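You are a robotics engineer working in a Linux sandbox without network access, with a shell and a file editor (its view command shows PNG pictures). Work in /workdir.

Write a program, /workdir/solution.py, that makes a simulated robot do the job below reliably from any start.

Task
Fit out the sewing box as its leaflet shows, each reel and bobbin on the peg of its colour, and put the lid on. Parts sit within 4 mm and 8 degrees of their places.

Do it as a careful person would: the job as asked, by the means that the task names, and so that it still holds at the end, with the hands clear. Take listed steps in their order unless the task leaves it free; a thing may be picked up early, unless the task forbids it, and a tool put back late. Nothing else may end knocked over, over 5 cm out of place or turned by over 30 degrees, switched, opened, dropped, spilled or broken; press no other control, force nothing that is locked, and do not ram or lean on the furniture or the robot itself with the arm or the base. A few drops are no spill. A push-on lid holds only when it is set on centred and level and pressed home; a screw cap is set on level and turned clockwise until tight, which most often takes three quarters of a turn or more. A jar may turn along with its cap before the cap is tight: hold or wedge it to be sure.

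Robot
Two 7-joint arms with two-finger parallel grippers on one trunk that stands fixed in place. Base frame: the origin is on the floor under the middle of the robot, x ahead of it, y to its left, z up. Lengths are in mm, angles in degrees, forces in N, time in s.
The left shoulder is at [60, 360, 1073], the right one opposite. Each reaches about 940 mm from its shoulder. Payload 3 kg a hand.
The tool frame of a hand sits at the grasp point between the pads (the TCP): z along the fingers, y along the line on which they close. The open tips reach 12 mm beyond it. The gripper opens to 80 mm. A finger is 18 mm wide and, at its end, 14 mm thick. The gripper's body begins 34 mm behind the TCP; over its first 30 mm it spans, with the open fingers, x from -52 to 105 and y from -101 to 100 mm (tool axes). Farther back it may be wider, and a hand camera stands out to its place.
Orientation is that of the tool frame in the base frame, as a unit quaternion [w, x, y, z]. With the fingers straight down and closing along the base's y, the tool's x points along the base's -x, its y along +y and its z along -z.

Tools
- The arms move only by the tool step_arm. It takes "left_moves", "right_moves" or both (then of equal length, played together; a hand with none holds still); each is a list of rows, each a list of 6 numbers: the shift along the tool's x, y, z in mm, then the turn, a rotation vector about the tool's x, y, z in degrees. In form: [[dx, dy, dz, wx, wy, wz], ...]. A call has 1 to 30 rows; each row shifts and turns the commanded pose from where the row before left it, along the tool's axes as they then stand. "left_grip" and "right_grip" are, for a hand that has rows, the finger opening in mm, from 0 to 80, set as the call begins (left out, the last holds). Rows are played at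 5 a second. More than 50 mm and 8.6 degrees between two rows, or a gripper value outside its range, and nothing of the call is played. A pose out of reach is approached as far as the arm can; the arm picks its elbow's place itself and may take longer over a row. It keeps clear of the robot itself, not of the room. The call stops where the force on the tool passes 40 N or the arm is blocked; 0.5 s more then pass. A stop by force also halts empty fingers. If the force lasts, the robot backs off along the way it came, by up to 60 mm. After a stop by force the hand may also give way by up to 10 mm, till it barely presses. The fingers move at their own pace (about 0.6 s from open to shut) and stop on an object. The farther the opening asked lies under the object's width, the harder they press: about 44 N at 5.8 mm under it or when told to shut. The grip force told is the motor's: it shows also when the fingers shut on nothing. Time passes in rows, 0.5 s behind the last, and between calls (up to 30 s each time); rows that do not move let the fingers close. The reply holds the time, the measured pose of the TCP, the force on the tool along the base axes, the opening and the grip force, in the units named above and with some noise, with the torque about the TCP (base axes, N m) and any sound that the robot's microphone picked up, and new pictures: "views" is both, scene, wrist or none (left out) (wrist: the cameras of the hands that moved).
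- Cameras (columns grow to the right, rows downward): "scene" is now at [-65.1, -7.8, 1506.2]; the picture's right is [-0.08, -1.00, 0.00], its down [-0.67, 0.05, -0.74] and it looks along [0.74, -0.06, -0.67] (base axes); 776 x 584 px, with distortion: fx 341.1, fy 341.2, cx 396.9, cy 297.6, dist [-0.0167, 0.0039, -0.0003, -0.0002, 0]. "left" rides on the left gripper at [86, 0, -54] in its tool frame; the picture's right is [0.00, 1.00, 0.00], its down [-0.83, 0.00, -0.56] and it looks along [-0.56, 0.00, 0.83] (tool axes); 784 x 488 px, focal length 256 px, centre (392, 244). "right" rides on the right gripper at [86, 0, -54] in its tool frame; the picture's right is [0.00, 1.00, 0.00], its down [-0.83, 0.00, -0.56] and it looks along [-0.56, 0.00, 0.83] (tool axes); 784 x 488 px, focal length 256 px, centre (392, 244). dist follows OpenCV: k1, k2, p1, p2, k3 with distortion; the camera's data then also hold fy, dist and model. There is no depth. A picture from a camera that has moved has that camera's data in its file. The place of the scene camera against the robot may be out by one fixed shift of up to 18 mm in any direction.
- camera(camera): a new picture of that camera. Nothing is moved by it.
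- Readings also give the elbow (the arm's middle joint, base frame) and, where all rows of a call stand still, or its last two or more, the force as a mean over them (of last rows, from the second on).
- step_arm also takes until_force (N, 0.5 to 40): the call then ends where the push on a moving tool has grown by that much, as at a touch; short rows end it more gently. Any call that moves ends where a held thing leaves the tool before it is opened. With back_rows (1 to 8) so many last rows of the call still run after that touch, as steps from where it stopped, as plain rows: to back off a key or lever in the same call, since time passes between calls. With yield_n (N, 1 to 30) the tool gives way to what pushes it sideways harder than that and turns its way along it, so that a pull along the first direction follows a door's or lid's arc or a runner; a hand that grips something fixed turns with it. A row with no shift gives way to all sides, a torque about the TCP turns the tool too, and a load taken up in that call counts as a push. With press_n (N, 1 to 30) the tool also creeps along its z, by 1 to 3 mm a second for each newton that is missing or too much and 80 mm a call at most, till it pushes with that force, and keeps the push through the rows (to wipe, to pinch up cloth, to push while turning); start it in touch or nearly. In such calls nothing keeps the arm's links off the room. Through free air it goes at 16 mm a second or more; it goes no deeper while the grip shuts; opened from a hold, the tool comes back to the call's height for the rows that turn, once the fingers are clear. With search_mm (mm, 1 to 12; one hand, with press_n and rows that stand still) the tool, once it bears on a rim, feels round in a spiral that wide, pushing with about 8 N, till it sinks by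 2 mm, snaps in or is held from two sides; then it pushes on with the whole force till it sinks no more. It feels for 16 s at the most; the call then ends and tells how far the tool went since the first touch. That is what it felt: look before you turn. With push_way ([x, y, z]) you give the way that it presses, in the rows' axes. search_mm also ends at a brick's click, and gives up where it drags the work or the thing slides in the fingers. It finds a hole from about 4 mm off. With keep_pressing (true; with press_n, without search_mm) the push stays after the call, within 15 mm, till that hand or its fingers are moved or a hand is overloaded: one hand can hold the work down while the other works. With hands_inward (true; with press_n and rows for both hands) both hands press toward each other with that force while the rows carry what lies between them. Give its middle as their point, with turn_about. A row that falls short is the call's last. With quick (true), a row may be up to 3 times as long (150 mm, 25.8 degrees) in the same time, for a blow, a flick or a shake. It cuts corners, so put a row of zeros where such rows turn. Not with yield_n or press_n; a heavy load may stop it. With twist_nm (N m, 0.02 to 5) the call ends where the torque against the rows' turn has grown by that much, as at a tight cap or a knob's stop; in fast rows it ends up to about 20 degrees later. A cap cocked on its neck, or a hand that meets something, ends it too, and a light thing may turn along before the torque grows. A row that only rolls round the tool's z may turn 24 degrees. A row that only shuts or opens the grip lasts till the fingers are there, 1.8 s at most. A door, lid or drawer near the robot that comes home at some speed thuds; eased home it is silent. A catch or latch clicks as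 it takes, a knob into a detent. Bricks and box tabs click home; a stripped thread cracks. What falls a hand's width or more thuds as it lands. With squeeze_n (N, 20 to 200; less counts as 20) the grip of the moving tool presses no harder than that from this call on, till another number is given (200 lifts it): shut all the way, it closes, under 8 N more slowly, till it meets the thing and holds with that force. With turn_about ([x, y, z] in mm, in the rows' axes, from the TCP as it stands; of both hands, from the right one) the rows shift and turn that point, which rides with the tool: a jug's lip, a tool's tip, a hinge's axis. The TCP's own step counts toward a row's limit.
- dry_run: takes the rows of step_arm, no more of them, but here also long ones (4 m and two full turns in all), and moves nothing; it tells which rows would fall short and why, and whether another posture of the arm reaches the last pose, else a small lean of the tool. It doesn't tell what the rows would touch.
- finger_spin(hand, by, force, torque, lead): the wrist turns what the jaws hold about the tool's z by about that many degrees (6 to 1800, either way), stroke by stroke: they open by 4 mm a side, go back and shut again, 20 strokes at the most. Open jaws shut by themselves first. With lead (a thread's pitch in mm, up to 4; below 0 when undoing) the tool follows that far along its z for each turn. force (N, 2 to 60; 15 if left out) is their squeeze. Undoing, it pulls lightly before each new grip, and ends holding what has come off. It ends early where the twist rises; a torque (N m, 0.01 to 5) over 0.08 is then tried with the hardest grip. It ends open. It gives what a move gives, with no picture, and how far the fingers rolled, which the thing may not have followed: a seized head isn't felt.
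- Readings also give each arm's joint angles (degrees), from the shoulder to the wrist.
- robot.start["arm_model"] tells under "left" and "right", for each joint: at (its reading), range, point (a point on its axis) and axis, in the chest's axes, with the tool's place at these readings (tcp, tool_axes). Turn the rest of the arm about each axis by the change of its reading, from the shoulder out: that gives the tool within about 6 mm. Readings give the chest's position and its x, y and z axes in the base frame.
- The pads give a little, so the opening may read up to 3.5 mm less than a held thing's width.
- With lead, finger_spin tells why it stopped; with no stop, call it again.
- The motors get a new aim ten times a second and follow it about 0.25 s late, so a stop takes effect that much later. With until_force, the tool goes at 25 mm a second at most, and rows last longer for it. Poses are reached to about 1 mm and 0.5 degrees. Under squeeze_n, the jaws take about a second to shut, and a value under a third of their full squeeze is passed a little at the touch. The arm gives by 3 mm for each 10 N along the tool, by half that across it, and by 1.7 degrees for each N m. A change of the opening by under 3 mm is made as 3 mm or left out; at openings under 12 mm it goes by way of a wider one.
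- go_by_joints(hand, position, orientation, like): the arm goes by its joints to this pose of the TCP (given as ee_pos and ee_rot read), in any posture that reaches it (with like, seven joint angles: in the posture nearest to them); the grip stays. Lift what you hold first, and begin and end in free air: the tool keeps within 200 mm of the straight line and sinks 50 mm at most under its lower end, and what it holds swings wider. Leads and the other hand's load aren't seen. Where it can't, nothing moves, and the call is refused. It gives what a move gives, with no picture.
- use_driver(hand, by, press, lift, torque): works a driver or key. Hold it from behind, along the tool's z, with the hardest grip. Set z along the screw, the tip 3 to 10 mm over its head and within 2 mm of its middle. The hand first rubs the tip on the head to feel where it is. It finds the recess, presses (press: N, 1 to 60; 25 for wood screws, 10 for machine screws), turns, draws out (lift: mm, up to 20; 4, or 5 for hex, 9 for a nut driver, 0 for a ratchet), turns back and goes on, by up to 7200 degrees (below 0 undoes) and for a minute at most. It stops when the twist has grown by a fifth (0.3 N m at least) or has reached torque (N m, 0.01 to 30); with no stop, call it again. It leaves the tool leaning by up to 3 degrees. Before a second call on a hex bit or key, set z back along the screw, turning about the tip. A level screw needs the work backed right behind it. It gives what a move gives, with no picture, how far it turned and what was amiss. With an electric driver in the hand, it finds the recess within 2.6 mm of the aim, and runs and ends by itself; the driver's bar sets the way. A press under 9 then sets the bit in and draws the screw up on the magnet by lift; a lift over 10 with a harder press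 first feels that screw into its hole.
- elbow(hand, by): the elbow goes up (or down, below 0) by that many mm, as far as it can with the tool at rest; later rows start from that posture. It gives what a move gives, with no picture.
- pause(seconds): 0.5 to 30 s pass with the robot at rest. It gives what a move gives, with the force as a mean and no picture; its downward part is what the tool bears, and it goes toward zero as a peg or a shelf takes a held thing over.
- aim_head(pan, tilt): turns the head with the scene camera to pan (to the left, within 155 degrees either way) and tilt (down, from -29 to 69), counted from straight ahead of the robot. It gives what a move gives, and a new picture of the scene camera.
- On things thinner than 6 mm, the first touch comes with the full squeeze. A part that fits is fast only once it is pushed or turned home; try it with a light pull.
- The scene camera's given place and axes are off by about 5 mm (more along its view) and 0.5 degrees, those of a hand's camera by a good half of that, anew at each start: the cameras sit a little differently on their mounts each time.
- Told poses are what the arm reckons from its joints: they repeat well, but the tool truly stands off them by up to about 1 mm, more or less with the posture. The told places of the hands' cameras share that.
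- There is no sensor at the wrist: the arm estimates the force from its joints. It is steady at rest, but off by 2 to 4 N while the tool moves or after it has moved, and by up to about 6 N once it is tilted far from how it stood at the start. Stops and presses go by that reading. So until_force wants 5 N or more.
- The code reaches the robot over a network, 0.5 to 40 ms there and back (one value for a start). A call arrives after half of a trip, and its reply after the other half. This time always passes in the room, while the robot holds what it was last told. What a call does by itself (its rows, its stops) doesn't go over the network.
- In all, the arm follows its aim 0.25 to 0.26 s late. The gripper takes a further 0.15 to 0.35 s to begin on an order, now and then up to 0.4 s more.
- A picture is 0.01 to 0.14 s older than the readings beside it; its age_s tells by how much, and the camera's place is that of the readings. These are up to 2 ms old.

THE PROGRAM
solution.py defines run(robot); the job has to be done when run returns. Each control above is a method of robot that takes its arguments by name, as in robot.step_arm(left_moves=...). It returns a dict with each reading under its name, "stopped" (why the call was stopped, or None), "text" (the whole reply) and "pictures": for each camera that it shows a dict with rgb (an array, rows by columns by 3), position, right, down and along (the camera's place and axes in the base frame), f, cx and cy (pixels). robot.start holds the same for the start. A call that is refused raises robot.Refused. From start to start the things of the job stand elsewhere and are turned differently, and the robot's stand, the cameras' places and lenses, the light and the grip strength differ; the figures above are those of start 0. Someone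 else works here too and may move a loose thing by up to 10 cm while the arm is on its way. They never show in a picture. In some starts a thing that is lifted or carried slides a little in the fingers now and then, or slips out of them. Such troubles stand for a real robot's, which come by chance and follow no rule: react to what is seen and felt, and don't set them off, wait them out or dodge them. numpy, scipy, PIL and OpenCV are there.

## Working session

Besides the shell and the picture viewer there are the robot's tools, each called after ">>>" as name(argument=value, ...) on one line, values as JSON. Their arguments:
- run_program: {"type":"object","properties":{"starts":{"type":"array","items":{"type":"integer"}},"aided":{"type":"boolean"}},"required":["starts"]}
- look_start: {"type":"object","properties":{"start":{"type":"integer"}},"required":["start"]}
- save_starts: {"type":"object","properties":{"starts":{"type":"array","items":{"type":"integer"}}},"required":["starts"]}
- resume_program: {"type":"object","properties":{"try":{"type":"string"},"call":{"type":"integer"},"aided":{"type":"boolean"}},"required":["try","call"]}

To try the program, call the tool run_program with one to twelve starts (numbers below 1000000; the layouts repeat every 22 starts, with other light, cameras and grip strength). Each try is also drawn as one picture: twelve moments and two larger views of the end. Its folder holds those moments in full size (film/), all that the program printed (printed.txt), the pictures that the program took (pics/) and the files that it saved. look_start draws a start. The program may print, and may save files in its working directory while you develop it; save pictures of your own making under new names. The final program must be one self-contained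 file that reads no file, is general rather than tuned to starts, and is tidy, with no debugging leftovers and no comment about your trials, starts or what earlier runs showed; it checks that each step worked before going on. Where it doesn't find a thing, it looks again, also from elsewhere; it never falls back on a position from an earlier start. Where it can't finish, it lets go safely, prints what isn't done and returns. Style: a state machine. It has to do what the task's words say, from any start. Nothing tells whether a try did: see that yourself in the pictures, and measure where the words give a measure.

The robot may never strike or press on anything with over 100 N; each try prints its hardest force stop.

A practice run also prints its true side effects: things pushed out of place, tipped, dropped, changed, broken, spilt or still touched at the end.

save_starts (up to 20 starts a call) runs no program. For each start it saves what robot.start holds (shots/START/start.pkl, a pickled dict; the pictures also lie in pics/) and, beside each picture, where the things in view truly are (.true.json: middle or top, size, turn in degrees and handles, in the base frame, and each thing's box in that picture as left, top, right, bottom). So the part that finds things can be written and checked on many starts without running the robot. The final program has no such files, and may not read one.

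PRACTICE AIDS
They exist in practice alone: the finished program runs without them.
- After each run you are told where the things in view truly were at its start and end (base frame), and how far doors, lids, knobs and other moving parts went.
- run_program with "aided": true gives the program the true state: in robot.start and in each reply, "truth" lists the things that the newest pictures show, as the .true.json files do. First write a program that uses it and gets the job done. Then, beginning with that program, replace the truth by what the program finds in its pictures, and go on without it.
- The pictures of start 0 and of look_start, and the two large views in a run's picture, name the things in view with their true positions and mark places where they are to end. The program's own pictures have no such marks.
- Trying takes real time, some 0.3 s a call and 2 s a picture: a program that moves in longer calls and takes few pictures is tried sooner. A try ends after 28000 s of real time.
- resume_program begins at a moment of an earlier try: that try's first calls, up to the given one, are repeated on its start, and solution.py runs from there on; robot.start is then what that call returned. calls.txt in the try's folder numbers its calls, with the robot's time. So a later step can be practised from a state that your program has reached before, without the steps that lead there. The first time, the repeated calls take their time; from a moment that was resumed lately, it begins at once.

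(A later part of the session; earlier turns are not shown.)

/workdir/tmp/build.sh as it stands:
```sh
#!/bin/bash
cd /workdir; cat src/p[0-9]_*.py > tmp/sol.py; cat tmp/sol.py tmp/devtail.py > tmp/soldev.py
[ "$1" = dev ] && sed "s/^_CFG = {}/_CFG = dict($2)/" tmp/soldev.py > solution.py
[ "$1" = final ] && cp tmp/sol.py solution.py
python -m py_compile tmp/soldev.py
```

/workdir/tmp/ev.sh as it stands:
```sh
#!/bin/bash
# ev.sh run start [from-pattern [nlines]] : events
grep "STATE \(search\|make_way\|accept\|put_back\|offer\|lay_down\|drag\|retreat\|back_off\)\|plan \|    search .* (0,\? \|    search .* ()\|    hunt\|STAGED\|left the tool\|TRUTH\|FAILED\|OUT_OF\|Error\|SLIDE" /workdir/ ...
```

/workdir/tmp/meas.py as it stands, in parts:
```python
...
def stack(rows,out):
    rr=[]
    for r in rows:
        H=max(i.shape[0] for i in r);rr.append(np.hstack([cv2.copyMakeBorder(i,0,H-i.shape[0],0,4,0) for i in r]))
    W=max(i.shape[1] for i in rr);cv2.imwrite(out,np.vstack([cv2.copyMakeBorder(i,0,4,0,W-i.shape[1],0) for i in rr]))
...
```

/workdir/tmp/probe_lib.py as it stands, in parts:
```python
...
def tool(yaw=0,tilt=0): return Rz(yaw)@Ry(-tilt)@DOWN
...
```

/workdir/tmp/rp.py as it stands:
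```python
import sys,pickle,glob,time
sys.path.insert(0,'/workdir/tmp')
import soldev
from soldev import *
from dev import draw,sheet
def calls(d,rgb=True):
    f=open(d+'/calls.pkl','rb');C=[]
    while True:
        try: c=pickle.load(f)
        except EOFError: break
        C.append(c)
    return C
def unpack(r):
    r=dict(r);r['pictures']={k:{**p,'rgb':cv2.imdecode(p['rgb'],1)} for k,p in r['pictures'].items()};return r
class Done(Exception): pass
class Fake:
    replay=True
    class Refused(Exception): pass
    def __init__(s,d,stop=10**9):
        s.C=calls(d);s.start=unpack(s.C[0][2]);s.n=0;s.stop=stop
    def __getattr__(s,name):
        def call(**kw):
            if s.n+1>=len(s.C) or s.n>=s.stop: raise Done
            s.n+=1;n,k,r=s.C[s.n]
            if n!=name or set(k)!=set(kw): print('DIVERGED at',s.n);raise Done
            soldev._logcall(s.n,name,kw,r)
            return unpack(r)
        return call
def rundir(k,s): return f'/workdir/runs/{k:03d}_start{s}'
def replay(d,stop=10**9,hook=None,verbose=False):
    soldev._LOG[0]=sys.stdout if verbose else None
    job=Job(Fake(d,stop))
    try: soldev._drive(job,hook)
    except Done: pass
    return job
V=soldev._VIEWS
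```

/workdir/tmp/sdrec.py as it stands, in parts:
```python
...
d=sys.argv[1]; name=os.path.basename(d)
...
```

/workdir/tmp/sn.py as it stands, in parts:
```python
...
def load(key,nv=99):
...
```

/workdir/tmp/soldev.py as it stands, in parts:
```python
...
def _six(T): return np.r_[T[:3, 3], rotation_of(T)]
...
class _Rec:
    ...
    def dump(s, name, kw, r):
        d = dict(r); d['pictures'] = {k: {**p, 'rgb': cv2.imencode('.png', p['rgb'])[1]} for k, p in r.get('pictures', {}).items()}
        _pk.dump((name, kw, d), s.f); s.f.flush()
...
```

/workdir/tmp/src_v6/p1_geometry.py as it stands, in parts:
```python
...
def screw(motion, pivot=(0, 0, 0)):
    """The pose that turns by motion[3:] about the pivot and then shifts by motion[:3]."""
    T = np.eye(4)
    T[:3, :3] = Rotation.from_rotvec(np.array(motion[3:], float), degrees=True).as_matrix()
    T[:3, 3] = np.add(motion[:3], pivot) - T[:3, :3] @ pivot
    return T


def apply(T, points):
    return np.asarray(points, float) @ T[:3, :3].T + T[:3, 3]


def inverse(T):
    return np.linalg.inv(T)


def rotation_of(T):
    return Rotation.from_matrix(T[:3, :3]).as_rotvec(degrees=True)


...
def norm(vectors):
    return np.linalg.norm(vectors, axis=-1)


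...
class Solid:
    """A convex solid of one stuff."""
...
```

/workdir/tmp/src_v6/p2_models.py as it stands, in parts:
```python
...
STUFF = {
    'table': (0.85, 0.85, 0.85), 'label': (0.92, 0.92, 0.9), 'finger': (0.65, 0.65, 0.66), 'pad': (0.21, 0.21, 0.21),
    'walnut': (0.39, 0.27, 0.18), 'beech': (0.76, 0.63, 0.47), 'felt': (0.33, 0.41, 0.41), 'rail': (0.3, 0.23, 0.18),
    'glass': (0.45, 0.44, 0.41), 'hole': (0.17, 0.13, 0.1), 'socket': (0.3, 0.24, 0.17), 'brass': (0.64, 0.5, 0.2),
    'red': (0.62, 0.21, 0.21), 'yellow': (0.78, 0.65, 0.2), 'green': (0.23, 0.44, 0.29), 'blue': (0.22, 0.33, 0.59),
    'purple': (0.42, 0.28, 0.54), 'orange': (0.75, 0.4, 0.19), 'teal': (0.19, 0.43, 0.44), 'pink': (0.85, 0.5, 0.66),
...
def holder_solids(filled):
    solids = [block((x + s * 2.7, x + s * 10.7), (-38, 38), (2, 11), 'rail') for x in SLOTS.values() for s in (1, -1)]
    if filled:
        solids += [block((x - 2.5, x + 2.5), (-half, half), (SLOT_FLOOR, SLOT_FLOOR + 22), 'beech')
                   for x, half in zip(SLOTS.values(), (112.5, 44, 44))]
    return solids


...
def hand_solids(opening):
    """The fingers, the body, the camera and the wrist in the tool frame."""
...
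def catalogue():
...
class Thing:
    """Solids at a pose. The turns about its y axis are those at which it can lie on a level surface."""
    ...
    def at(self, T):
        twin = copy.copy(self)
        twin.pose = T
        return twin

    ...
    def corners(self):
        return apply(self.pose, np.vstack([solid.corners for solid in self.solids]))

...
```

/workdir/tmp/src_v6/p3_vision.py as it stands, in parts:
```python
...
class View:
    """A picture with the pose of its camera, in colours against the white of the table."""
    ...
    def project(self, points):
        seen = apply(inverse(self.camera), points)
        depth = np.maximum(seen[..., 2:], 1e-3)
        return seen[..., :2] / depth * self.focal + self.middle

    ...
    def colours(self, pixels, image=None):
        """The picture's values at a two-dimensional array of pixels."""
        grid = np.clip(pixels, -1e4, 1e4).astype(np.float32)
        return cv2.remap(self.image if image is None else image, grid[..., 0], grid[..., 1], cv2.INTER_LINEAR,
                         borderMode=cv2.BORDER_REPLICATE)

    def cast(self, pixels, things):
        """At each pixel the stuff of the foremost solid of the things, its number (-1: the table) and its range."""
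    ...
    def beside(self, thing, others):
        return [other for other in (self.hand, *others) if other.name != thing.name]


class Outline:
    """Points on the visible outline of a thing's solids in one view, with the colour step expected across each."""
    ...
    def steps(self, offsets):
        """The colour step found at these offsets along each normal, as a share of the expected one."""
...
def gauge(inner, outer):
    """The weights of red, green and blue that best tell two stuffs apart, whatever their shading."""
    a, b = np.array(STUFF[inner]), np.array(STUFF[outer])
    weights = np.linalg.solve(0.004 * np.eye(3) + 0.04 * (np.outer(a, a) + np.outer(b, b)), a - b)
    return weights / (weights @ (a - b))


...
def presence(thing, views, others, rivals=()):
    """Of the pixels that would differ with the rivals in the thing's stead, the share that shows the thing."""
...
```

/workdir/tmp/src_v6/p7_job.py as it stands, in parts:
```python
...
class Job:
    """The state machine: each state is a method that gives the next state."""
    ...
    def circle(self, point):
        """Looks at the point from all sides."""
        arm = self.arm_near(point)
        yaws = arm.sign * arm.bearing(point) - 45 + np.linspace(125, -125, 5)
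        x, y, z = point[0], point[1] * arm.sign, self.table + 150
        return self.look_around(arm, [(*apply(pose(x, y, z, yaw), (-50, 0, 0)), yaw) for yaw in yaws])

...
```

View /workdir/runs/022_start63/film.png

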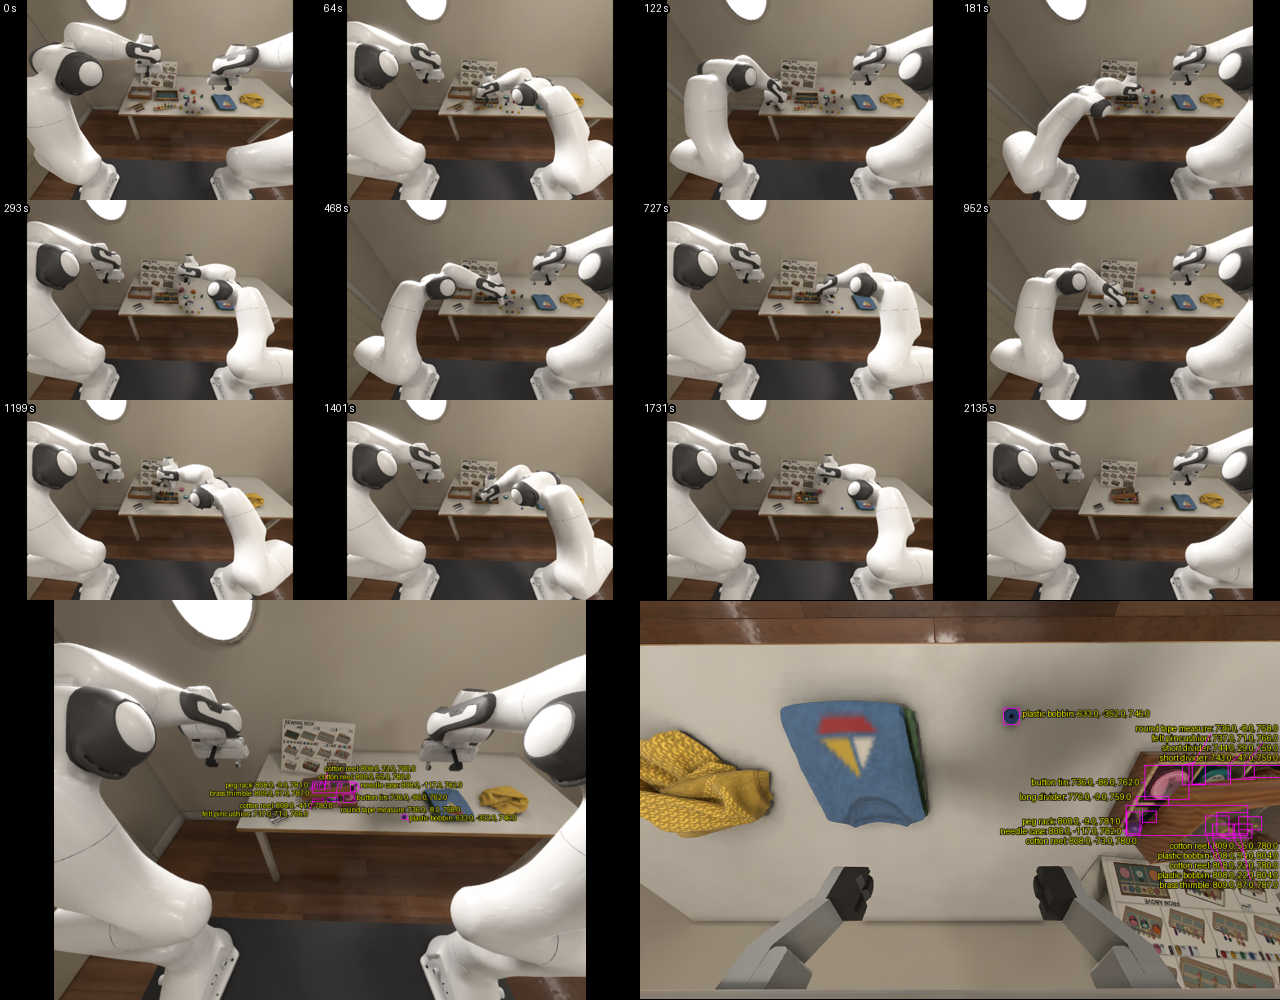

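```bash
cd /workdir; tmp/ev.sh 022 65 . 300 | grep -v "^ plan \|^ search \|^back_off" | cut -c1-100 | head -110; tail -1 runs/022_start65/log.txt | cut -c1-400; cat tmp/sdrec.txt
```

```text
 #110 r 4 t228 [626.2, -25.6, 840.6]  stopped in row 4 (right hand)
search_again rack
accept rack
 #153 r 22 t322 [818.1, -137.5, 862.0]  STAGED
search_again red reel
 TRUTH cotton reel [825.0, -147.0, 770.0] 64.0 tilt 1
 SLIDE [-1.11 -0.06 -3.4 -0.05 1.13 0.] 0.92 > 0.89
accept red reel
 #196 l 16 t409 [757.3, -51.7, 846.2]  STAGED
 TRUTH cotton reel [752.0, -84.0, 760.0] -179.0 tilt 90
search_again yellow reel
 hunt yellow reel 3 [751.2 -84.4 761.4] 90 lean 90 0.93 2s
 hunt yellow reel 5 [751.5 -84.4 761.] -89 lean 90 0.95 3s
make_way yellow reel
drag yellow reel
 TRUTH cotton reel [747.0, -85.0, 760.0] 178.0 tilt 90
search_again yellow reel
 hunt yellow reel 3 [743.6 -84.3 761.6] -92 lean 90 0.96 2s
 hunt yellow reel 5 [743.4 -84.4 761.5] 87 lean 90 0.94 3s
make_way yellow reel
 TRUTH cotton reel [743.0, -84.0, 760.0] 176.0 tilt 89
search_again yellow reel
 TRUTH cotton reel [807.0, 22.0, 840.0] -177.0 tilt 1
accept yellow reel
 #305 r 20 t643 [799.8, -58.0, 875.7]  STAGED
 TRUTH cotton reel [787.0, -42.0, 782.0] 48.0 tilt 89
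search_again green reel
 hunt green reel 3 [787.2 -41.9 783.2] 133 lean 90 0.93 2s
 hunt green reel 5 [787.2 -41.5 783.3] -47 lean 90 0.91 4s
make_way green reel
drag green reel
 TRUTH cotton reel [787.0, -42.0, 782.0] 49.0 tilt 89
search_again green reel
 hunt green reel 3 [773.1 -56.9 783.4] -27 lean 90 0.95 2s
 hunt green reel 5 [772.8 -56.7 783.1] -27 lean 90 0.96 3s
make_way green reel
 TRUTH cotton reel [773.0, -57.0, 797.0] 63.0 tilt 90
search_again green reel
 TRUTH cotton reel [808.0, 56.0, 780.0] 14.0 tilt 1
accept green reel
 #429 r 11 t900 [756.9, -174.1, 817.3]  STAGED
search_again blue reel
accept blue reel
 #469 r 15 t975 [809.4, 57.6, 871.1]  STAGED
 TRUTH plastic bobbin [736.0, 52.0, 754.0] -62.0 tilt 180
search_again red bobbin
 hunt red bobbin 3 [737.1 52.2 754.] 174 lean 0 0.99 2s
make_way red bobbin
drag red bobbin
 TRUTH plastic bobbin [737.0, 52.0, 754.0] -62.0 tilt 180
search_again red bobbin
 hunt red bobbin 3 [738.8 62.2 754.8] 153 lean 0 0.98 2s
 TRUTH plastic bobbin [738.0, 62.0, 754.0] -62.0 tilt 179
 SLIDE [-2.01 0.03 -2.45 0. 6.36 -0.] 0.48 > 0.98
accept red bobbin
 #543 r 18 t1119 [749.1, -93.6, 831.5]  STAGED
search_again yellow bobbin
 hunt yellow bobbin 3 [750.7 -90.3 754.1] 155 lean 0 0.95 1s
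make_way yellow bobbin
accept yellow bobbin
 #608 r 15 t1248 [685.3, -146.8, 805.2]  STAGED
search_again green bobbin
 TRUTH plastic bobbin [809.0, 55.0, 804.0] -50.0 tilt 180
accept green bobbin
 #647 r 17 t1319 [688.2, -186.7, 813.5]  STAGED
 TRUTH plastic bobbin [708.0, -224.0, 746.0] -90.0 tilt 180
search_again blue bobbin
 TRUTH plastic bobbin [708.0, -224.0, 746.0] -89.0 tilt 180
accept blue bobbin
 #685 r 14 t1387 [793.4, -198.6, 824.9]  STAGED
 TRUTH needle case [840.0, -150.0, 748.0] 137.0 tilt 90
 TRUTH needle case [837.0, -147.0, 748.0] 137.0 tilt 90
search_again needle case
 hunt needle case 3 [836.6 -147.7 749.9] -133 lean 90 0.96 2s
 hunt needle case 5 [836.5 -147.6 749.9] -133 lean 90 0.97 3s
make_way needle case
 TRUTH needle case [837.0, -147.0, 748.0] 138.0 tilt 91
 SLIDE [-10.93 -0.06 -0.62 0. 13.35 0.05] 0.59 > 0.52
search_again needle case
 hunt needle case 3 [591.8 -28.3 749.1] -89 lean 90 0.97 2s
 hunt needle case 5 [591.3 -28.3 749.8] -89 lean 90 0.96 3s
make_way needle case
 TRUTH needle case [591.0, -28.0, 763.0] -179.0 tilt 90
search_again needle case
accept needle case
make_way thimble
 TRUTH brass thimble [632.0, 30.0, 767.0] 106.0 tilt 1
 #822 l 13 t1658 [695.8, 52.2, 804.0]  STAGED
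retreat thimble
put_back thimble
 TRUTH brass thimble [632.0, 31.0, 754.0] 106.0 tilt 1
 SLIDE [-1.73 -0.09 -1.73 -0. 6.42 0.] 0.77 > 0.75
accept thimble
 #884 r 26 t1764 [810.2, -67.1, 858.7]  STAGED
 TRUTH felt pincushion [810.0, -67.0, 832.0] -115.0 tilt 10
retreat pincushion
 TRUTH felt pincushion [809.0, -68.0, 882.0] -115.0 tilt 10
put_back pincushion
 TRUTH felt pincushion [810.0, -68.0, 897.0] -115.0 tilt 10
 #887 r 17 t1771 [912.7, -256.1, 847.5]  stopped in row 13 (right hand)
search_again pincushion
 TRUTH felt pincushion [735.0, 66.0, 832.0] -43.0 tilt 1
accept pincushion
 #928 r 15 t1852 [793.3, -181.4, 835.7]  STAGED
search_again tape measure
accept tape measure
 #980 r 17 t1961 [738.3, -86.7, 844.1]  STAGED
search_again button tin
 hunt button tin 3 [744.3 -92.7 764.2] -60 lean 0 0.92 3s
make_way button tin
END 18 {'rack': 2, 'red reel': 2, 'yellow reel': 4, ('yellow reel', 'yellow reel'): 2, 'green reel': 4, ('green reel', 'green reel'): 2, 'blue reel': 2, 'red bobbin': 3, 'yellow bobbin': 3, 'green bobbin': 2, 'blue bobbin': 2, 'needle case': 4, ('needle case', 'needle case'): 2, 'thimble': 3, 'retreat': 2, 'pincushion': 2, 'tape measure': 2, 'button tin': 2}
```

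```bash
cd /workdir/tmp; ./build.sh; cat > sd1.py <<'E'
from rp import *
import glob,os
M={n:Thing(n,s) for n,s in catalogue().items()}
M['holder'].solids=holder_solids(False)
def mkview(e):
    p=dict(e['pic']);p['rgb']=cv2.imdecode(p['rgb'],1)
    return View(p,e['camera'],Thing('hand',hand_solids(round(e['opening'])),e['hand']))
def oth(e): return [M[n].at(T) for n,T in e['others'].items() if n in M]
class J:
    sight_in_hand=Job.sight_in_hand
    def __init__(s,o,e):
        s.held_shape=Thing(o['name'],[Solid(c,st) for c,st in o['solids']]);s.arm=type('A',(),{})();s.arm.pose=e['tool'];s.o=oth(e)
    def others(s): return s.o
def truth_in_hand(o,e):
    if not e['truth']: return None
    key={'reel':'reel','bobbin':'bobbin','case':'needle','measure':'tape','tin':'tin'}.get(o['name'].split()[-1],o['name'].split()[-1])
    c=[t for t in e['truth'] if key in t['name'] and norm(np.array(t['centre'])-e['tool'][:3,3])<100]
    if not c: return None
    t=min(c,key=lambda t:norm(np.array(t['centre'])-e['tool'][:3,3]))
    return np.r_[apply(inverse(e['tool']),t['centre']),t['tilt']]
def cases(pat='*'):
    for f in sorted(glob.glob('sd/%s.pkl'%pat)):
        for o in pickle.load(open(f,'rb')):
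            yield o
if __name__=='__main__':
  out=[]
  for o in cases(sys.argv[1]):
    if not o['later']: continue
    t0=truth_in_hand(o,o)
    for e in o['later']:
        view=mkview(e);j=J(o,e);tool=e['tool'];sup,before=o['sight']
        u=j.sight_in_hand(view,tool@before,0.05)[0]
        t1=truth_in_hand(o,e)
        rec=dict(run=o['run'],k=e['k'],name=o['name'],s0=sup,u=u,dt=None if t0 is None or t1 is None else t1-t0)
        if u<0.95*sup or rec['dt'] is not None and abs(rec['dt']).max()>1.6:
            swing=min(1500/norm(j.held_shape.at(tool@before).corners()-tool[:3,3]).max(),20)
            slides=[screw([0,0,-sink,*angle*tool[:3,1]],tool[:3,3]) for sink in (0,4,8) for angle in np.linspace(-swing,swing,7)]
            rs=[j.sight_in_hand(view,s@tool@before) for s in slides]
            rec['rs']=rs
        out.append(rec)
  pickle.dump(out,open('sdres_%s.pkl'%sys.argv[2],'wb'))
E
sleep 200; cat sdrec.txt
```

```text
(no output)
```

```bash
cd /workdir/tmp; sleep 120; cat sdrec.txt; ps aux | grep sdrec | head -5 | cut -c1-160; ls sd
```

```text
021_start62 794 27 28
agent    22565  0.0  0.0   3528  2400 ?        S    02:08   0:00 xargs -P2 -n1 python sdrec.py
agent    22834  0.0  0.0   4320  2660 ?        S    02:14   0:00 grep sdrec
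017_start46.pkl
017_start47.pkl
017_start48.pkl
017_start49.pkl
017_start50.pkl
017_start52.pkl
018_start53.pkl
018_start54.pkl
018_start55.pkl
018_start56.pkl
018_start57.pkl
018_start58.pkl
021_start59.pkl
021_start60.pkl
021_start61.pkl
021_start62.pkl
```

```bash
cd /workdir/tmp; pkill xargs; pkill -f sdrec.py; sed -i "s/            s.n+=1$/            s.n+=1\n            if s.n>int(os.environ.get('STOP',1e9)): raise Done/" sdrec.py; export OMP_NUM_THREADS=1; STOP=70 python sdrec.py ../runs/022_start64; (python sd1.py '017*' a &  python sd1.py '0[12][812]*' b; wait); cat > sd2.py <<'E'
from sd1 import *
for f in 'ab':
  for r in pickle.load(open('sdres_%s.pkl'%f,'rb')):
    if 'rs' not in r: continue
    o=[o for o in cases(r['run']) if any(e['k']==r['k'] for e in o['later'])][0];e=[e for e in o['later'] if e['k']==r['k']][0]
    before=o['sight'][1];best=max(r['rs'],key=first);d=best[1]@inverse(before)
    if r['u']>0.85*r['s0'] and (r['dt'] is None or abs(r['dt']).max()<1.6): continue
    view=mkview(e);j=J(o,e);tool=e['tool']
    pr=presence(j.held_shape.at(tool@best[1]),[view],j.o,[j.held_shape.at(tool@before)])
    print(r['run'][1:3]+r['run'][-3:],r['k'],r['name'][:11].ljust(11),'s0 %.2f u %.2f f %.2f b %.2f pr %.2f'%(r['s0'],r['u'],r['rs'][3][0],best[0],pr),np.r_[d[:3,3],rotation_of(d)].round(1),'' if r['dt'] is None else r['dt'].round(0),'*' if e['after'] is not e['before'] and not np.allclose(e['after'][1],e['before'][1]) else '')
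E
python sd2.py | sed 's/  */ /g; s/\[ /[/g; s/ \]/]/g'
```

```text
022_start64 71 2 4
17t46 136 red reel s0 0.67 u 0.18 f 0.27 b 0.70 pr 0.80 [2.7 -0.1 5.2 0.1 5.9 -0.] *
17t46 138 red reel s0 0.67 u 0.18 f 0.28 b 0.69 pr 0.76 [3.5 0.1 4.8 -0.1 -0.5 0.1] 
17t46 143 red reel s0 0.67 u 0.24 f 0.30 b 0.68 pr 0.82 [3.5 0. 4.7 -0. 0.9 0.] 
17t46 145 red reel s0 0.67 u 0.18 f 0.26 b 0.68 pr 0.76 [3.6 0.1 4.7 -0.1 1. 0.] 
17t46 150 red reel s0 0.67 u 0.22 f 0.32 b 0.73 pr 0.83 [3.6 -0.1 4.6 0. 1.4 -0.] 
17t46 152 red reel s0 0.67 u 0.16 f 0.27 b 0.73 pr 0.75 [3.6 0.1 4.6 -0. 1.5 0.] 
17t46 175 yellow reel s0 0.71 u 0.59 f 0.61 b 0.61 pr 0.77 [0.2 -0. 0. -0. 0.2 0.] 
17t46 177 yellow reel s0 0.71 u 0.58 f 0.58 b 0.59 pr 0.69 [0.1 0. 0. -0. 0.1 0.] 
17t46 267 yellow bobb s0 0.57 u 0.10 f 0.88 b 0.88 pr 0.91 [1.5 0. 2.6 -0. 0.2 0.] *
17t46 269 yellow bobb s0 0.57 u 0.10 f 0.65 b 0.65 pr 0.79 [1.6 0. 2.7 -0. 0.1 0.] 
17t46 340 needle case s0 0.87 u 0.63 f 0.67 b 0.69 pr 0.68 [-0. 0.1 -0.1 0. 0.9 0.] 
17t46 342 needle case s0 0.87 u 0.59 f 0.59 b 0.59 pr 0.50 [0.1 0. -0. -0. 0.4 0.] 
17t46 385 thimble s0 0.77 u 0.19 f 0.63 b 0.69 pr 0.88 [0.8 -0. 1.9 0. -6.3 -0.] *
17t46 387 thimble s0 0.77 u 0.31 f 0.72 b 0.77 pr 0.81 [0.7 -0. 2.5 0. -6.5 -0.] 
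17t46 408 pincushion s0 0.69 u 0.51 f 0.53 b 0.53 pr 0.79 [0.4 0.2 -0. -0.1 1.3 0.] 
17t46 410 pincushion s0 0.69 u 0.39 f 0.48 b 0.56 pr 0.76 [0.1 0.2 0.6 -0.1 5.2 0.] *
17t47 113 rack s0 0.80 u 0.67 f 0.64 b 0.71 pr 0.42 [-0.4 -0.1 0.6 -0. -0.2 -0.1] 
17t47 158 yellow reel s0 0.64 u 0.52 f 0.51 b 0.51 pr 0.47 [0. 0.1 -0. -0. 0.1 0.] 
17t47 310 needle case s0 0.83 u 0.55 f 0.57 b 0.58 pr 0.67 [-0.1 -0. 0.1 -0. 0.7 0.] 
17t47 312 needle case s0 0.83 u 0.49 f 0.50 b 0.60 pr 0.59 [-0.2 0. -0.1 -0. -6.8 0.] 
17t47 491 lid s0 0.60 u 0.50 f 0.74 b 0.75 pr 0.87 [-0.4 -0.3 1.1 1. 0. 0.2] *
17t48 153 second shor s0 0.95 u 0.81 f 0.95 b 0.96 pr 0.67 [0.5 -0. 2.7 -0.1 0.3 -0.] *
17t48 197 red reel s0 0.71 u 0.56 f 0.68 b 0.68 pr 0.60 [0.2 -0.1 0.4 0.2 1.2 -0.1] 
17t48 223 yellow reel s0 0.84 u 0.69 f 0.69 b 0.73 pr 0.41 [0.2 0.1 -0.1 -0.1 -0.5 0.] 
17t48 385 needle case s0 0.91 u 0.18 f 0.18 b 0.74 pr 0.99 [1.2 -0.1 6.5 0. 0.3 -0.] *
17t48 387 needle case s0 0.91 u 0.12 f 0.12 b 0.67 pr 0.82 [1.2 -0.1 6.6 0. 0.3 -0.] 
17t48 410 thimble s0 0.90 u 0.76 f 0.73 b 0.78 pr 0.71 [-0.1 0. 0.1 -0. -0.2 0.] 
17t48 412 thimble s0 0.90 u 0.63 f 0.65 b 0.72 pr 0.14 [-0.1 -0.1 -0.4 0. 6.6 -0.] 
17t48 480 button tin s0 0.97 u 0.71 f 0.91 b 0.92 pr 0.46 [1.6 0. -2. -0. 4.2 -0.] *
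17t48 482 button tin s0 0.97 u 0.76 f 0.90 b 0.90 pr 0.61 [1.3 0.1 -0.8 -0. 0.1 -0.] 
17t49 157 yellow reel s0 0.65 u 0.51 f 0.60 b 0.61 pr 0.64 [0.2 -0.1 0.2 0.1 1.2 -0.] 
17t50 66 long divide s0 0.87 u 0.72 f 0.65 b 0.99 pr 0.73 [0. -0.1 0.1 0.1 5.8 0.] *
17t50 68 long divide s0 0.87 u 0.65 f 0.61 b 0.84 pr 0.46 [0.6 -0.1 2.3 0. 6.2 -0.] 
17t50 110 second shor s0 0.90 u 0.61 f 0.63 b 0.97 pr 0.35 [0.1 -0. 0.4 -0. 6.7 -0.2] *
17t50 112 second shor s0 0.90 u 0.68 f 0.72 b 0.97 pr 0.34 [0.2 -0.1 0.6 -0. 6.7 -0.3] 
17t50 120 second shor s0 0.90 u 0.70 f 0.70 b 0.97 pr 0.37 [0.2 -0.1 0.6 -0. 6.7 -0.3] 
17t50 276 red bobbin s0 0.85 u 0.14 f 0.87 b 0.88 pr 0.93 [0.3 -0. 1.8 0. 0.2 -0.] *
17t50 278 red bobbin s0 0.85 u 0.13 f 0.82 b 0.84 pr 0.94 [0.3 -0. 1.8 0. 0.1 -0.] 
17t50 300 yellow bobb s0 0.42 u 0.20 f 0.73 b 0.73 pr 0.93 [0.9 -0. 1.5 0. -0.1 -0.] *
17t50 302 yellow bobb s0 0.42 u 0.14 f 0.55 b 0.65 pr 0.62 [1.4 -0. 2.5 0. 6.2 -0.] 
17t50 365 needle case s0 0.83 u 0.67 f 0.66 b 0.69 pr 0.53 [-0. 0.1 0.1 -0.1 7.1 0.] 
17t50 367 needle case s0 0.83 u 0.59 f 0.58 b 0.59 pr 0.54 [-0. 0. -0.3 0. -6.5 -0.] 
17t50 410 thimble s0 0.84 u 0.30 f 0.68 b 0.68 pr 0.93 [0.3 -0. 0.8 0. 0.1 -0.] *
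17t50 412 thimble s0 0.84 u 0.42 f 0.79 b 0.79 pr 0.78 [0.5 -0. 0.8 0. -0.2 -0.] 
17t50 434 pincushion s0 0.52 u 0.43 f 0.49 b 0.51 pr 0.72 [0.3 -0.1 0.7 -0. -3.4 -0.] 
17t50 436 pincushion s0 0.52 u 0.40 f 0.48 b 0.51 pr 0.71 [-0.7 -0. 0.7 0. -1.4 0.] 
17t52 324 needle case s0 0.73 u 0.55 f 0.63 b 0.64 pr 0.58 [0.1 0.2 -0.2 -0.1 6.6 0.] 
17t52 326 needle case s0 0.73 u 0.53 f 0.54 b 0.56 pr 0.38 [-0.1 -0. 0.1 -0. 0. 0.] 
17t52 369 pincushion s0 0.60 u 0.51 f 0.60 b 0.65 pr 0.54 [-0.4 0. -0.9 -0. 4.9 -0.] 
18t55 62 long divide s0 0.98 u 0.92 f 0.95 b 0.97 pr 0.50 [0.2 0.1 0.5 -0.1 0.6 -0.1] [0. 0. 0. -7.] 
18t55 64 long divide s0 0.98 u 0.84 f 0.86 b 0.92 pr 0.06 [0.3 0.2 0.7 0. 12.5 -0.2] [-0. 0. 0. -7.] 
18t55 70 long divide s0 0.98 u 0.93 f 0.92 b 0.97 pr 0.67 [-0.2 0.1 0.3 -0.1 0.2 -0.1] [0. -0. 1. -7.] 
18t55 72 long divide s0 0.98 u 0.86 f 0.86 b 0.96 pr 0.71 [0.5 0.2 2.2 -0.1 1.7 -0.2] [0. -0. 1. -8.] 
18t55 77 long divide s0 0.98 u 0.62 f 0.88 b 0.96 pr 0.89 [-0. 0.2 0.9 -0. -1.1 -0.1] [-0. -0. 1. -6.] *
18t55 79 long divide s0 0.98 u 0.57 f 0.87 b 0.93 pr 0.88 [0.7 0.3 1.6 0. -0.3 -0.3] [-1. 0. 0. -7.] 
18t57 63 long divide s0 0.13 u 0.04 f 0.19 b 0.27 pr 0.12 [-0.3 -0.4 0.7 -0.1 4.8 -0.3] [0. -0. -0. 0.] *
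18t57 65 long divide s0 0.13 u 0.06 f 0.12 b 0.27 pr 0.01 [-0.2 -0.2 -0.3 0.1 5.4 0.2] [0. -0. -0. -4.] 
18t57 71 long divide s0 0.13 u 0.10 f 0.25 b 0.25 pr 0.01 [-0.5 -0.5 -0.9 0.2 2.6 0.4] [-0. -0. -1. -4.] 
18t57 73 long divide s0 0.13 u 0.11 f 0.18 b 0.22 pr 0.20 [0.1 -0.3 0.2 -0.3 3.2 -0.6] [0. -0. 0. -4.] 
18t57 79 long divide s0 0.13 u 0.14 f 0.30 b 0.30 pr 0.10 [-0.6 -0.4 -1.3 0.3 1.1 0.7] [-0. 0. -1. -5.] 
18t57 81 long divide s0 0.13 u 0.10 f 0.23 b 0.28 pr 0.02 [0.4 -0.2 0.8 0. 3.6 0.] [-0. 0. -1. -5.] *
18t58 48 long divide s0 0.71 u 0.32 f 0.37 b 0.71 pr 0.63 [-0. -0.1 8.4 0. 5.7 -0.2] [-6. -0. 16. 6.] *
18t58 50 long divide s0 0.71 u 0.41 f 0.43 b 0.75 pr 0.62 [0.9 0.1 8.8 -0.2 5.9 -0.1] [-6. 0. 17. 1.] 
21t59 124 rack s0 0.77 u 0.16 f 0.74 b 0.74 pr 0.94 [-0.9 -0. 0.1 1.8 6. -0.6] [0. -0. -1. 6.] *
21t59 126 rack s0 0.77 u 0.12 f 0.74 b 0.74 pr 0.94 [-0.9 -0.1 0.1 1.7 6.1 -0.5] [0. 1. -0. 0.] 
21t59 349 yellow reel s0 0.00 u 0.42 f 0.98 b 0.98 pr 0.86 [1.6 -0. -0.1 -0. -1. -0.] [0. -0. -0. 90.] 
21t59 351 yellow reel s0 0.00 u 0.42 f 0.95 b 0.96 pr 0.92 [1.4 -0. 0.7 -0. 2.7 -0.] [0. -0. -0. 90.] 
21t60 487 needle case s0 0.00 u 0.96 f 1.00 b 1.00 pr 0.79 [0.8 0.2 -0.6 0. 0.1 0.] [-0. -1. 0. -90.] 
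21t60 489 needle case s0 0.00 u 0.96 f 1.00 b 1.00 pr 0.62 [0.6 0.2 -0.3 0. 0. 0.] [-0. -1. 0. -90.] 
21t60 512 needle case s0 0.93 u 0.55 f 0.59 b 0.59 pr 0.48 [0.1 0.2 0. -0.1 0.7 0.] [-0. -0. -1. 0.] 
21t60 514 needle case s0 0.93 u 0.67 f 0.68 b 0.68 pr 0.54 [0.1 0. -0. -0. 0.1 0.] [0. 0. -0. 0.] 
21t61 88 second shor s0 0.90 u 0.65 f 0.68 b 0.96 pr 0.47 [-0. -0. 2.1 0.1 6.5 0.] [-0. -1. -0. 0.] *
21t61 90 second shor s0 0.90 u 0.66 f 0.69 b 0.97 pr 0.58 [0.5 -0. 2.7 -0. 12.2 -0.1] [-0. -0. -1. 5.] 
21t61 170 red reel s0 0.77 u 0.57 f 0.72 b 0.72 pr 0.60 [0.6 0.2 0.5 -0. 2.1 0.1] [0. -1. 1. 0.] *
21t61 172 red reel s0 0.77 u 0.61 f 0.74 b 0.74 pr 0.64 [0.8 0.2 0.4 -0. 2.2 0.1] [0. -1. 1. 2.] 
21t61 193 red reel s0 0.00 u 0.47 f 0.89 b 0.98 pr 0.84 [0.5 0.2 1.2 0. 4.5 0.] [0. -0. 0. -90.] 
21t61 220 red reel s0 0.00 u 0.49 f 0.91 b 0.99 pr 0.86 [0.6 0.2 1.1 0. 4.4 0.1] [-0. 0. 1. -89.] 
21t61 248 red reel s0 0.00 u 0.88 f 0.89 b 0.97 pr 0.69 [-0. 0.1 0.9 0. 6.3 0.] [0. -1. 1. -90.] 
21t61 275 red reel s0 0.00 u 0.72 f 0.86 b 0.89 pr 0.72 [0. 0.3 0.8 0. 4.8 0.1] [-0. -0. 1. -88.] 
21t61 281 red reel s0 0.00 u 0.67 f 0.73 b 0.77 pr 0.69 [0.1 0.2 1.1 -0. 6.1 0.2] [0. -1. 2. 0.] 
21t61 302 red reel s0 0.00 u 0.79 f 0.87 b 0.97 pr 0.70 [0.1 0.1 1.1 0. 4.4 0.1] [-0. -1. 1. -90.] 
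21t61 304 red reel s0 0.00 u 0.80 f 0.88 b 0.98 pr 0.76 [0.2 0.1 1.1 0. 4.5 0.1] [-0. -0. 0. -90.] 
21t61 679 needle case s0 0.54 u 0.44 f 0.48 b 0.48 pr 0.62 [0.2 -0. 0.2 0. 0.2 0.] [1. -0. -0. 0.] 
21t61 681 needle case s0 0.54 u 0.45 f 0.52 b 0.52 pr 0.36 [0.2 -0.1 -0. 0. 0.6 -0.1] [1. 0. -0. 0.] 
21t62 277 blue reel s0 0.89 u 0.93 f 0.93 b 0.95 pr 0.73 [1.1 0.1 0.3 0. 4.3 0.] [-0. -0. 0. -90.] 
21t62 279 blue reel s0 0.89 u 0.96 f 0.97 b 0.97 pr 0.78 [0.8 0. -0.5 0. -0.1 0.] [0. -0. -0. -90.] 
21t62 465 needle case s0 0.81 u 0.88 f 0.89 b 0.89 pr 0.52 [-0. -0.1 0. 0.1 0.4 -0.1] [0. -0. -0. -88.] 
21t62 467 needle case s0 0.81 u 0.70 f 0.74 b 0.75 pr 0.59 [-0.3 0.1 -0.4 -0.1 13.4 0.] [1. -0. 0. -88.] 
21t62 531 thimble s0 0.78 u 0.57 f 0.52 b 0.53 pr 0.34 [0.1 -0.1 0.3 0. 6.5 -0.] [-0. 1. -0. 0.] 
21t62 572 pincushion s0 0.68 u 0.48 f 0.56 b 0.59 pr 0.86 [0.1 0.1 -0. 0.1 4.3 -0.] [-0. -0. -0. 1.] 
22t64 66 first short s0 0.69 u 0.57 f 0.63 b 0.74 pr 0.42 [0.1 -0.2 0.3 0. 6.2 -0.3] [0. 0. -1. 0.] *
22t64 68 first short s0 0.69 u 0.63 f 0.69 b 0.73 pr 0.59 [0.8 -0.2 4. 0.2 13.2 -0.4] [1. 1. -0. 5.] 
```

```bash
cd /workdir/tmp; cat > sd3.py <<'E'
from sd1 import *
R={(r['run'],r['k']):r for f in 'ab' for r in pickle.load(open('sdres_%s.pkl'%f,'rb'))}
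def dots(view,thing,others,half=120,s=3):
    im=np.clip(view.image*215,0,255).astype(np.uint8)[...,::-1]
    c=view.project(thing.place).astype(int);c=np.clip(c,half,view.size-half)
    x0,y0=c-half;x0+=half//2
    im=cv2.resize(im[y0:y0+2*half,x0:x0+half],None,fx=s,fy=s,interpolation=cv2.INTER_CUBIC)
    o=Outline(view,thing,others);st=o.steps(np.arange(-2,3)*0.5).max(1)
    for p,v in zip(o.pixels,st): cv2.circle(im,tuple((((p-(x0,y0))+0.5)*s).astype(int).tolist()),1,(0,255,0) if v>0.2 else (0,0,255),-1)
    return im
if __name__=='__main__':
  ims=[]
  for a in sys.argv[1:]:
    run,k=a.split(':');k=int(k);r=R[run,k]
    o=[o for o in cases(run) if any(e['k']==k for e in o['later'])][0];e=[e for e in o['later'] if e['k']==k][0]
    before=o['sight'][1];best=max(r['rs'],key=first);j=J(o,e);H=j.held_shape
    print(soldev._six(before))
    ims+=[dots(mkview(o),H.at(o['tool']@before),oth(o)),dots(mkview(e),H.at(e['tool']@before),j.o),dots(mkview(e),H.at(e['tool']@best[1]),j.o)]
  cv2.imwrite('a.png',np.hstack(ims))
E
python sd3.py 021_start61:88
```

```text
[  -7.69    0.05   24.63 -124.39 -124.66    5.57]
```

View /workdir/tmp/a.png

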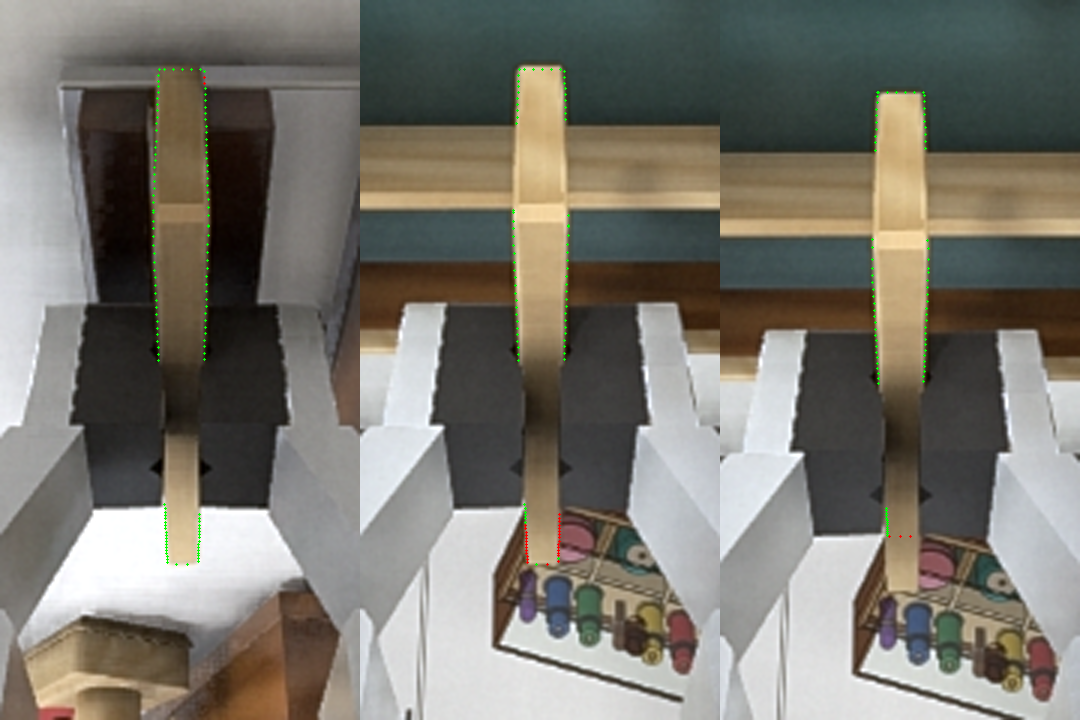

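```bash
cd /workdir/tmp; cat > sd4.py <<'E'
from sd1 import *
def pres2(thing,view,others,rival,n=44,er=0):
    corners=view.project(np.vstack([thing.corners(),rival.corners()]))
    low,high=np.clip([corners.min(0),corners.max(0)],0,view.size-1)
    if n: pixels=np.stack(np.meshgrid(*np.linspace(low,high,n).T),-1)
    else: pixels=np.stack(np.meshgrid(np.arange(low[0],high[0]),np.arange(low[1],high[1])),-1)
    sh=pixels.shape[:2];pixels=pixels.reshape(-1,2)
    own,riv=(view.cast(pixels,[s,*view.beside(thing,others)])[0] for s in (thing,rival))
    differ=(own!=riv)&(own!='glass')&(riv!='glass')
    if er: differ=cv2.morphologyEx(differ.reshape(sh).astype(np.uint8),cv2.MORPH_OPEN,np.ones((er,er))).ravel()>0
    if not differ.any(): return 0.5,0
    col=np.vstack([view.colours(pixels[None,i:i+30000])[0] for i in range(0,len(pixels),30000)])
    votes=[gauge(a,b)@(c-np.add(STUFF[a],STUFF[b])/2)>0 for c,a,b in zip(col[differ],own[differ],riv[differ])]
    return (sum(votes)+2)/(len(votes)+4),len(votes)
for f in 'ab':
  for r in pickle.load(open('sdres_%s.pkl'%f,'rb')):
    if 'rs' not in r or r['s0']<0.2 or r['u']>0.85*r['s0']: continue
    best=max(r['rs'],key=first)
    if best[0]<r['u']+0.1: continue
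    o=[o for o in cases(r['run']) if any(e['k']==r['k'] for e in o['later'])][0];e=[e for e in o['later'] if e['k']==r['k']][0]
    before=o['sight'][1];d=best[1]@inverse(before)
    view=mkview(e);j=J(o,e);tool=e['tool'];a,b=j.held_shape.at(tool@best[1]),j.held_shape.at(tool@before)
    print(r['run'][1:3]+r['run'][-3:],r['k'],r['name'][:11].ljust(11),'s0 %.2f u %.2f b %.2f'%(r['s0'],r['u'],best[0]),'| %.2f %d'%pres2(a,view,j.o,b),'| %.2f %d'%pres2(a,view,j.o,b,0,3),np.r_[d[[0,2],3],rotation_of(d)[1]].round(1))
E
python sd4.py | sed 's/  */ /g; s/\[ /[/g; s/ \]/]/g'
```

```text
17t46 136 red reel s0 0.67 u 0.18 b 0.70 | 0.84 599 | 0.85 2708 [2.7 5.2 5.9]
17t46 138 red reel s0 0.67 u 0.18 b 0.69 | 0.82 607 | 0.83 2723 [3.5 4.8 -0.5]
17t46 143 red reel s0 0.67 u 0.24 b 0.68 | 0.90 614 | 0.88 2759 [3.5 4.7 0.9]
17t46 145 red reel s0 0.67 u 0.18 b 0.68 | 0.86 635 | 0.84 2734 [3.6 4.7 1.]
17t46 150 red reel s0 0.67 u 0.22 b 0.73 | 0.90 630 | 0.88 2765 [3.6 4.6 1.4]
17t46 152 red reel s0 0.67 u 0.16 b 0.73 | 0.84 637 | 0.83 2766 [3.6 4.6 1.5]
17t46 267 yellow bobb s0 0.57 u 0.10 b 0.88 | 0.94 603 | 0.95 812 [1.5 2.6 0.2]
17t46 269 yellow bobb s0 0.57 u 0.10 b 0.65 | 0.87 610 | 0.87 831 [1.6 2.7 0.1]
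17t46 385 thimble s0 0.77 u 0.19 b 0.69 | 0.91 238 | 0.94 380 [0.8 1.9 -6.3]
17t46 387 thimble s0 0.77 u 0.31 b 0.77 | 0.79 295 | 0.81 540 [0.7 2.5 -6.5]
17t46 410 pincushion s0 0.69 u 0.39 b 0.56 | 0.75 96 | 0.81 477 [0.1 0.6 5.2]
17t47 312 needle case s0 0.83 u 0.49 b 0.60 | 0.65 108 | 0.96 201 [-0.2 -0.1 -6.8]
17t47 491 lid s0 0.60 u 0.50 b 0.75 | 0.84 33 | 0.98 5003 [-0.4 1.1 0.]
17t48 153 second shor s0 0.95 u 0.81 b 0.96 | 0.88 117 | 0.87 144 [0.5 2.7 0.3]
17t48 197 red reel s0 0.71 u 0.56 b 0.68 | 0.64 57 | 0.70 6 [0.2 0.4 1.2]
17t48 385 needle case s0 0.91 u 0.18 b 0.74 | 0.99 529 | 0.99 2170 [1.2 6.5 0.3]
17t48 387 needle case s0 0.91 u 0.12 b 0.67 | 0.89 530 | 0.89 2172 [1.2 6.6 0.3]
17t48 480 button tin s0 0.97 u 0.71 b 0.92 | 0.46 50 | 0.50 0 [1.6 -2. 4.2]
17t48 482 button tin s0 0.97 u 0.76 b 0.90 | 0.61 45 | 0.20 6 [1.3 -0.8 0.1]
17t49 157 yellow reel s0 0.65 u 0.51 b 0.61 | 0.65 51 | 0.67 98 [0.2 0.2 1.2]
17t50 66 long divide s0 0.87 u 0.72 b 0.99 | 0.50 173 | 0.47 171 [0. 0.1 5.8]
17t50 68 long divide s0 0.87 u 0.65 b 0.84 | 0.41 250 | 0.29 261 [0.6 2.3 6.2]
17t50 110 second shor s0 0.90 u 0.61 b 0.97 | 0.15 173 | 0.01 155 [0.1 0.4 6.7]
17t50 112 second shor s0 0.90 u 0.68 b 0.97 | 0.16 173 | 0.01 157 [0.2 0.6 6.7]
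17t50 120 second shor s0 0.90 u 0.70 b 0.97 | 0.16 176 | 0.02 158 [0.2 0.6 6.7]
17t50 276 red bobbin s0 0.85 u 0.14 b 0.88 | 0.92 379 | 0.96 505 [0.3 1.8 0.2]
17t50 278 red bobbin s0 0.85 u 0.13 b 0.84 | 0.93 385 | 0.97 516 [0.3 1.8 0.1]
17t50 300 yellow bobb s0 0.42 u 0.20 b 0.73 | 0.94 414 | 0.98 502 [0.9 1.5 -0.1]
17t50 302 yellow bobb s0 0.42 u 0.14 b 0.65 | 0.73 605 | 0.74 819 [1.4 2.5 6.2]
17t50 410 thimble s0 0.84 u 0.30 b 0.68 | 0.93 104 | 0.97 56 [0.3 0.8 0.1]
17t50 412 thimble s0 0.84 u 0.42 b 0.79 | 0.75 118 | 0.65 81 [0.5 0.8 -0.2]
17t50 436 pincushion s0 0.52 u 0.40 b 0.51 | 0.59 35 | 0.50 0 [-0.7 0.7 -1.4]
17t52 369 pincushion s0 0.60 u 0.51 b 0.65 | 0.59 42 | 0.50 0 [-0.4 -0.9 4.9]
18t55 77 long divide s0 0.98 u 0.62 b 0.96 | 0.89 14 | 1.00 2085 [-0. 0.9 -1.1]
18t55 79 long divide s0 0.98 u 0.57 b 0.93 | 0.88 12 | 0.99 1932 [0.7 1.6 -0.3]
18t58 48 long divide s0 0.71 u 0.32 b 0.71 | 0.68 373 | 0.65 697 [-0. 8.4 5.7]
18t58 50 long divide s0 0.71 u 0.41 b 0.75 | 0.49 384 | 0.40 716 [0.9 8.8 5.9]
21t59 124 rack s0 0.77 u 0.16 b 0.74 | 0.93 280 | 0.94 31681 [-0.9 0.1 6.]
21t59 126 rack s0 0.77 u 0.12 b 0.74 | 0.91 268 | 0.93 30037 [-0.9 0.1 6.1]
21t61 88 second shor s0 0.90 u 0.65 b 0.96 | 0.21 141 | 0.01 195 [-0. 2.1 6.5]
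21t61 90 second shor s0 0.90 u 0.66 b 0.97 | 0.17 245 | 0.02 361 [0.5 2.7 12.2]
21t61 170 red reel s0 0.77 u 0.57 b 0.72 | 0.61 200 | 0.59 408 [0.6 0.5 2.1]
21t61 172 red reel s0 0.77 u 0.61 b 0.74 | 0.65 201 | 0.59 399 [0.8 0.4 2.2]
21t62 572 pincushion s0 0.68 u 0.48 b 0.59 | 0.87 65 | 0.99 202 [0.1 -0. 4.3]
22t64 66 first short s0 0.69 u 0.57 b 0.74 | 0.44 104 | 0.09 125 [0.1 0.3 6.2]
```

```bash
cd /workdir/tmp; sed -i 's/def dots(view,thing,others,half=120,s=3)/def dots(view,thing,others,half=200,s=2)/; s/x0,y0=c-half;x0+=half\/\/2/x0,y0=c-half;x0+=half*3\/\/4/; s/x0:x0+half\]/x0:x0+half\/\/2]/' sd3.py; python sd3.py 017_start50:66 018_start58:48; grep -A12 "#66 " ../runs/017_start50/log.txt | cut -c1-150 | sed 's/  */ /g'; sed -n '/#69 /,/#75 /p' ../runs/017_start50/log.txt | grep "#" | cut -c1-150
```

```text
[ -84.8     0.21   38.   -122.14 -122.16   11.14]
[ -75.27   -0.05   23.81 -127.07  127.06   -0.08]
 #66 l 1 {'views': 'wrist'} t130 [809.2, 81.5, 837.2] F [-0.8, -0.4, -0.6] o 4.3 
 SLIDE [-0.24 2.69 -9.03 5.77 0.08 -0.09] 0.87 > 0.99
 fit box [66] sup 0.67 at [795.82 -9.64 740.93] d [-0.42 -0.03 0.58] [ 0. 0. -0.17]
 #67 l 5 {'until_force': 10} t133 [809.3, 81.0, 807.1] F [-0.5, -0.6, 1.0] o 4.3 
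 #68 l 1 {'views': 'wrist'} t134 [809.3, 80.9, 807.0] F [-0.5, -0.8, 1.1] o 4.3 
 fit box [66, 68] sup 0.69 at [795.91 -9.45 741.22] d [0.08 0.19 0.76] [0. 0. 0.06]
STATE insert long divider
 #69 l 2 t135 [809.3, 81.2, 800.9] F [1.3, 0.3, 1.0] o 4.3 
 #70 l 11 {'until_force': 8} t138 [809.3, 80.7, 788.2] F [-0.6, 0.8, 1.4] o 4.3 
 #71 l 8 {'until_force': 8} t140 [808.7, 80.8, 772.2] F [-0.1, 0.4, 2.2] o 4.3 
STATE release long divider
 #72 l 6 {'left_grip': 15.0} t142 [808.7, 80.8, 772.2] F [0.0, 0.8, 1.6] o 15.4 
 #73 l 8 t144 [808.2, 81.1, 802.6] F [0.1, 0.2, -0.6] o 15.4 
  #69 l 2  t135 [809.3, 81.2, 800.9] F [1.3, 0.3, 1.0] o 4.3  
  #70 l 11 {'until_force': 8} t138 [809.3, 80.7, 788.2] F [-0.6, 0.8, 1.4] o 4.3  
  #71 l 8 {'until_force': 8} t140 [808.7, 80.8, 772.2] F [-0.1, 0.4, 2.2] o 4.3  
  #72 l 6 {'left_grip': 15.0} t142 [808.7, 80.8, 772.2] F [0.0, 0.8, 1.6] o 15.4  
  #73 l 8  t144 [808.2, 81.1, 802.6] F [0.1, 0.2, -0.6] o 15.4  
  #74 l 3 {'left_grip': 80.0} t146 [808.0, 80.3, 848.1] F [0.3, 0.4, 0.6] o 79.5  
  #75 l 1 {'views': 'wrist'} t146 [808.0, 80.5, 847.9] F [0.2, 0.4, 0.4] o 79.5  
```

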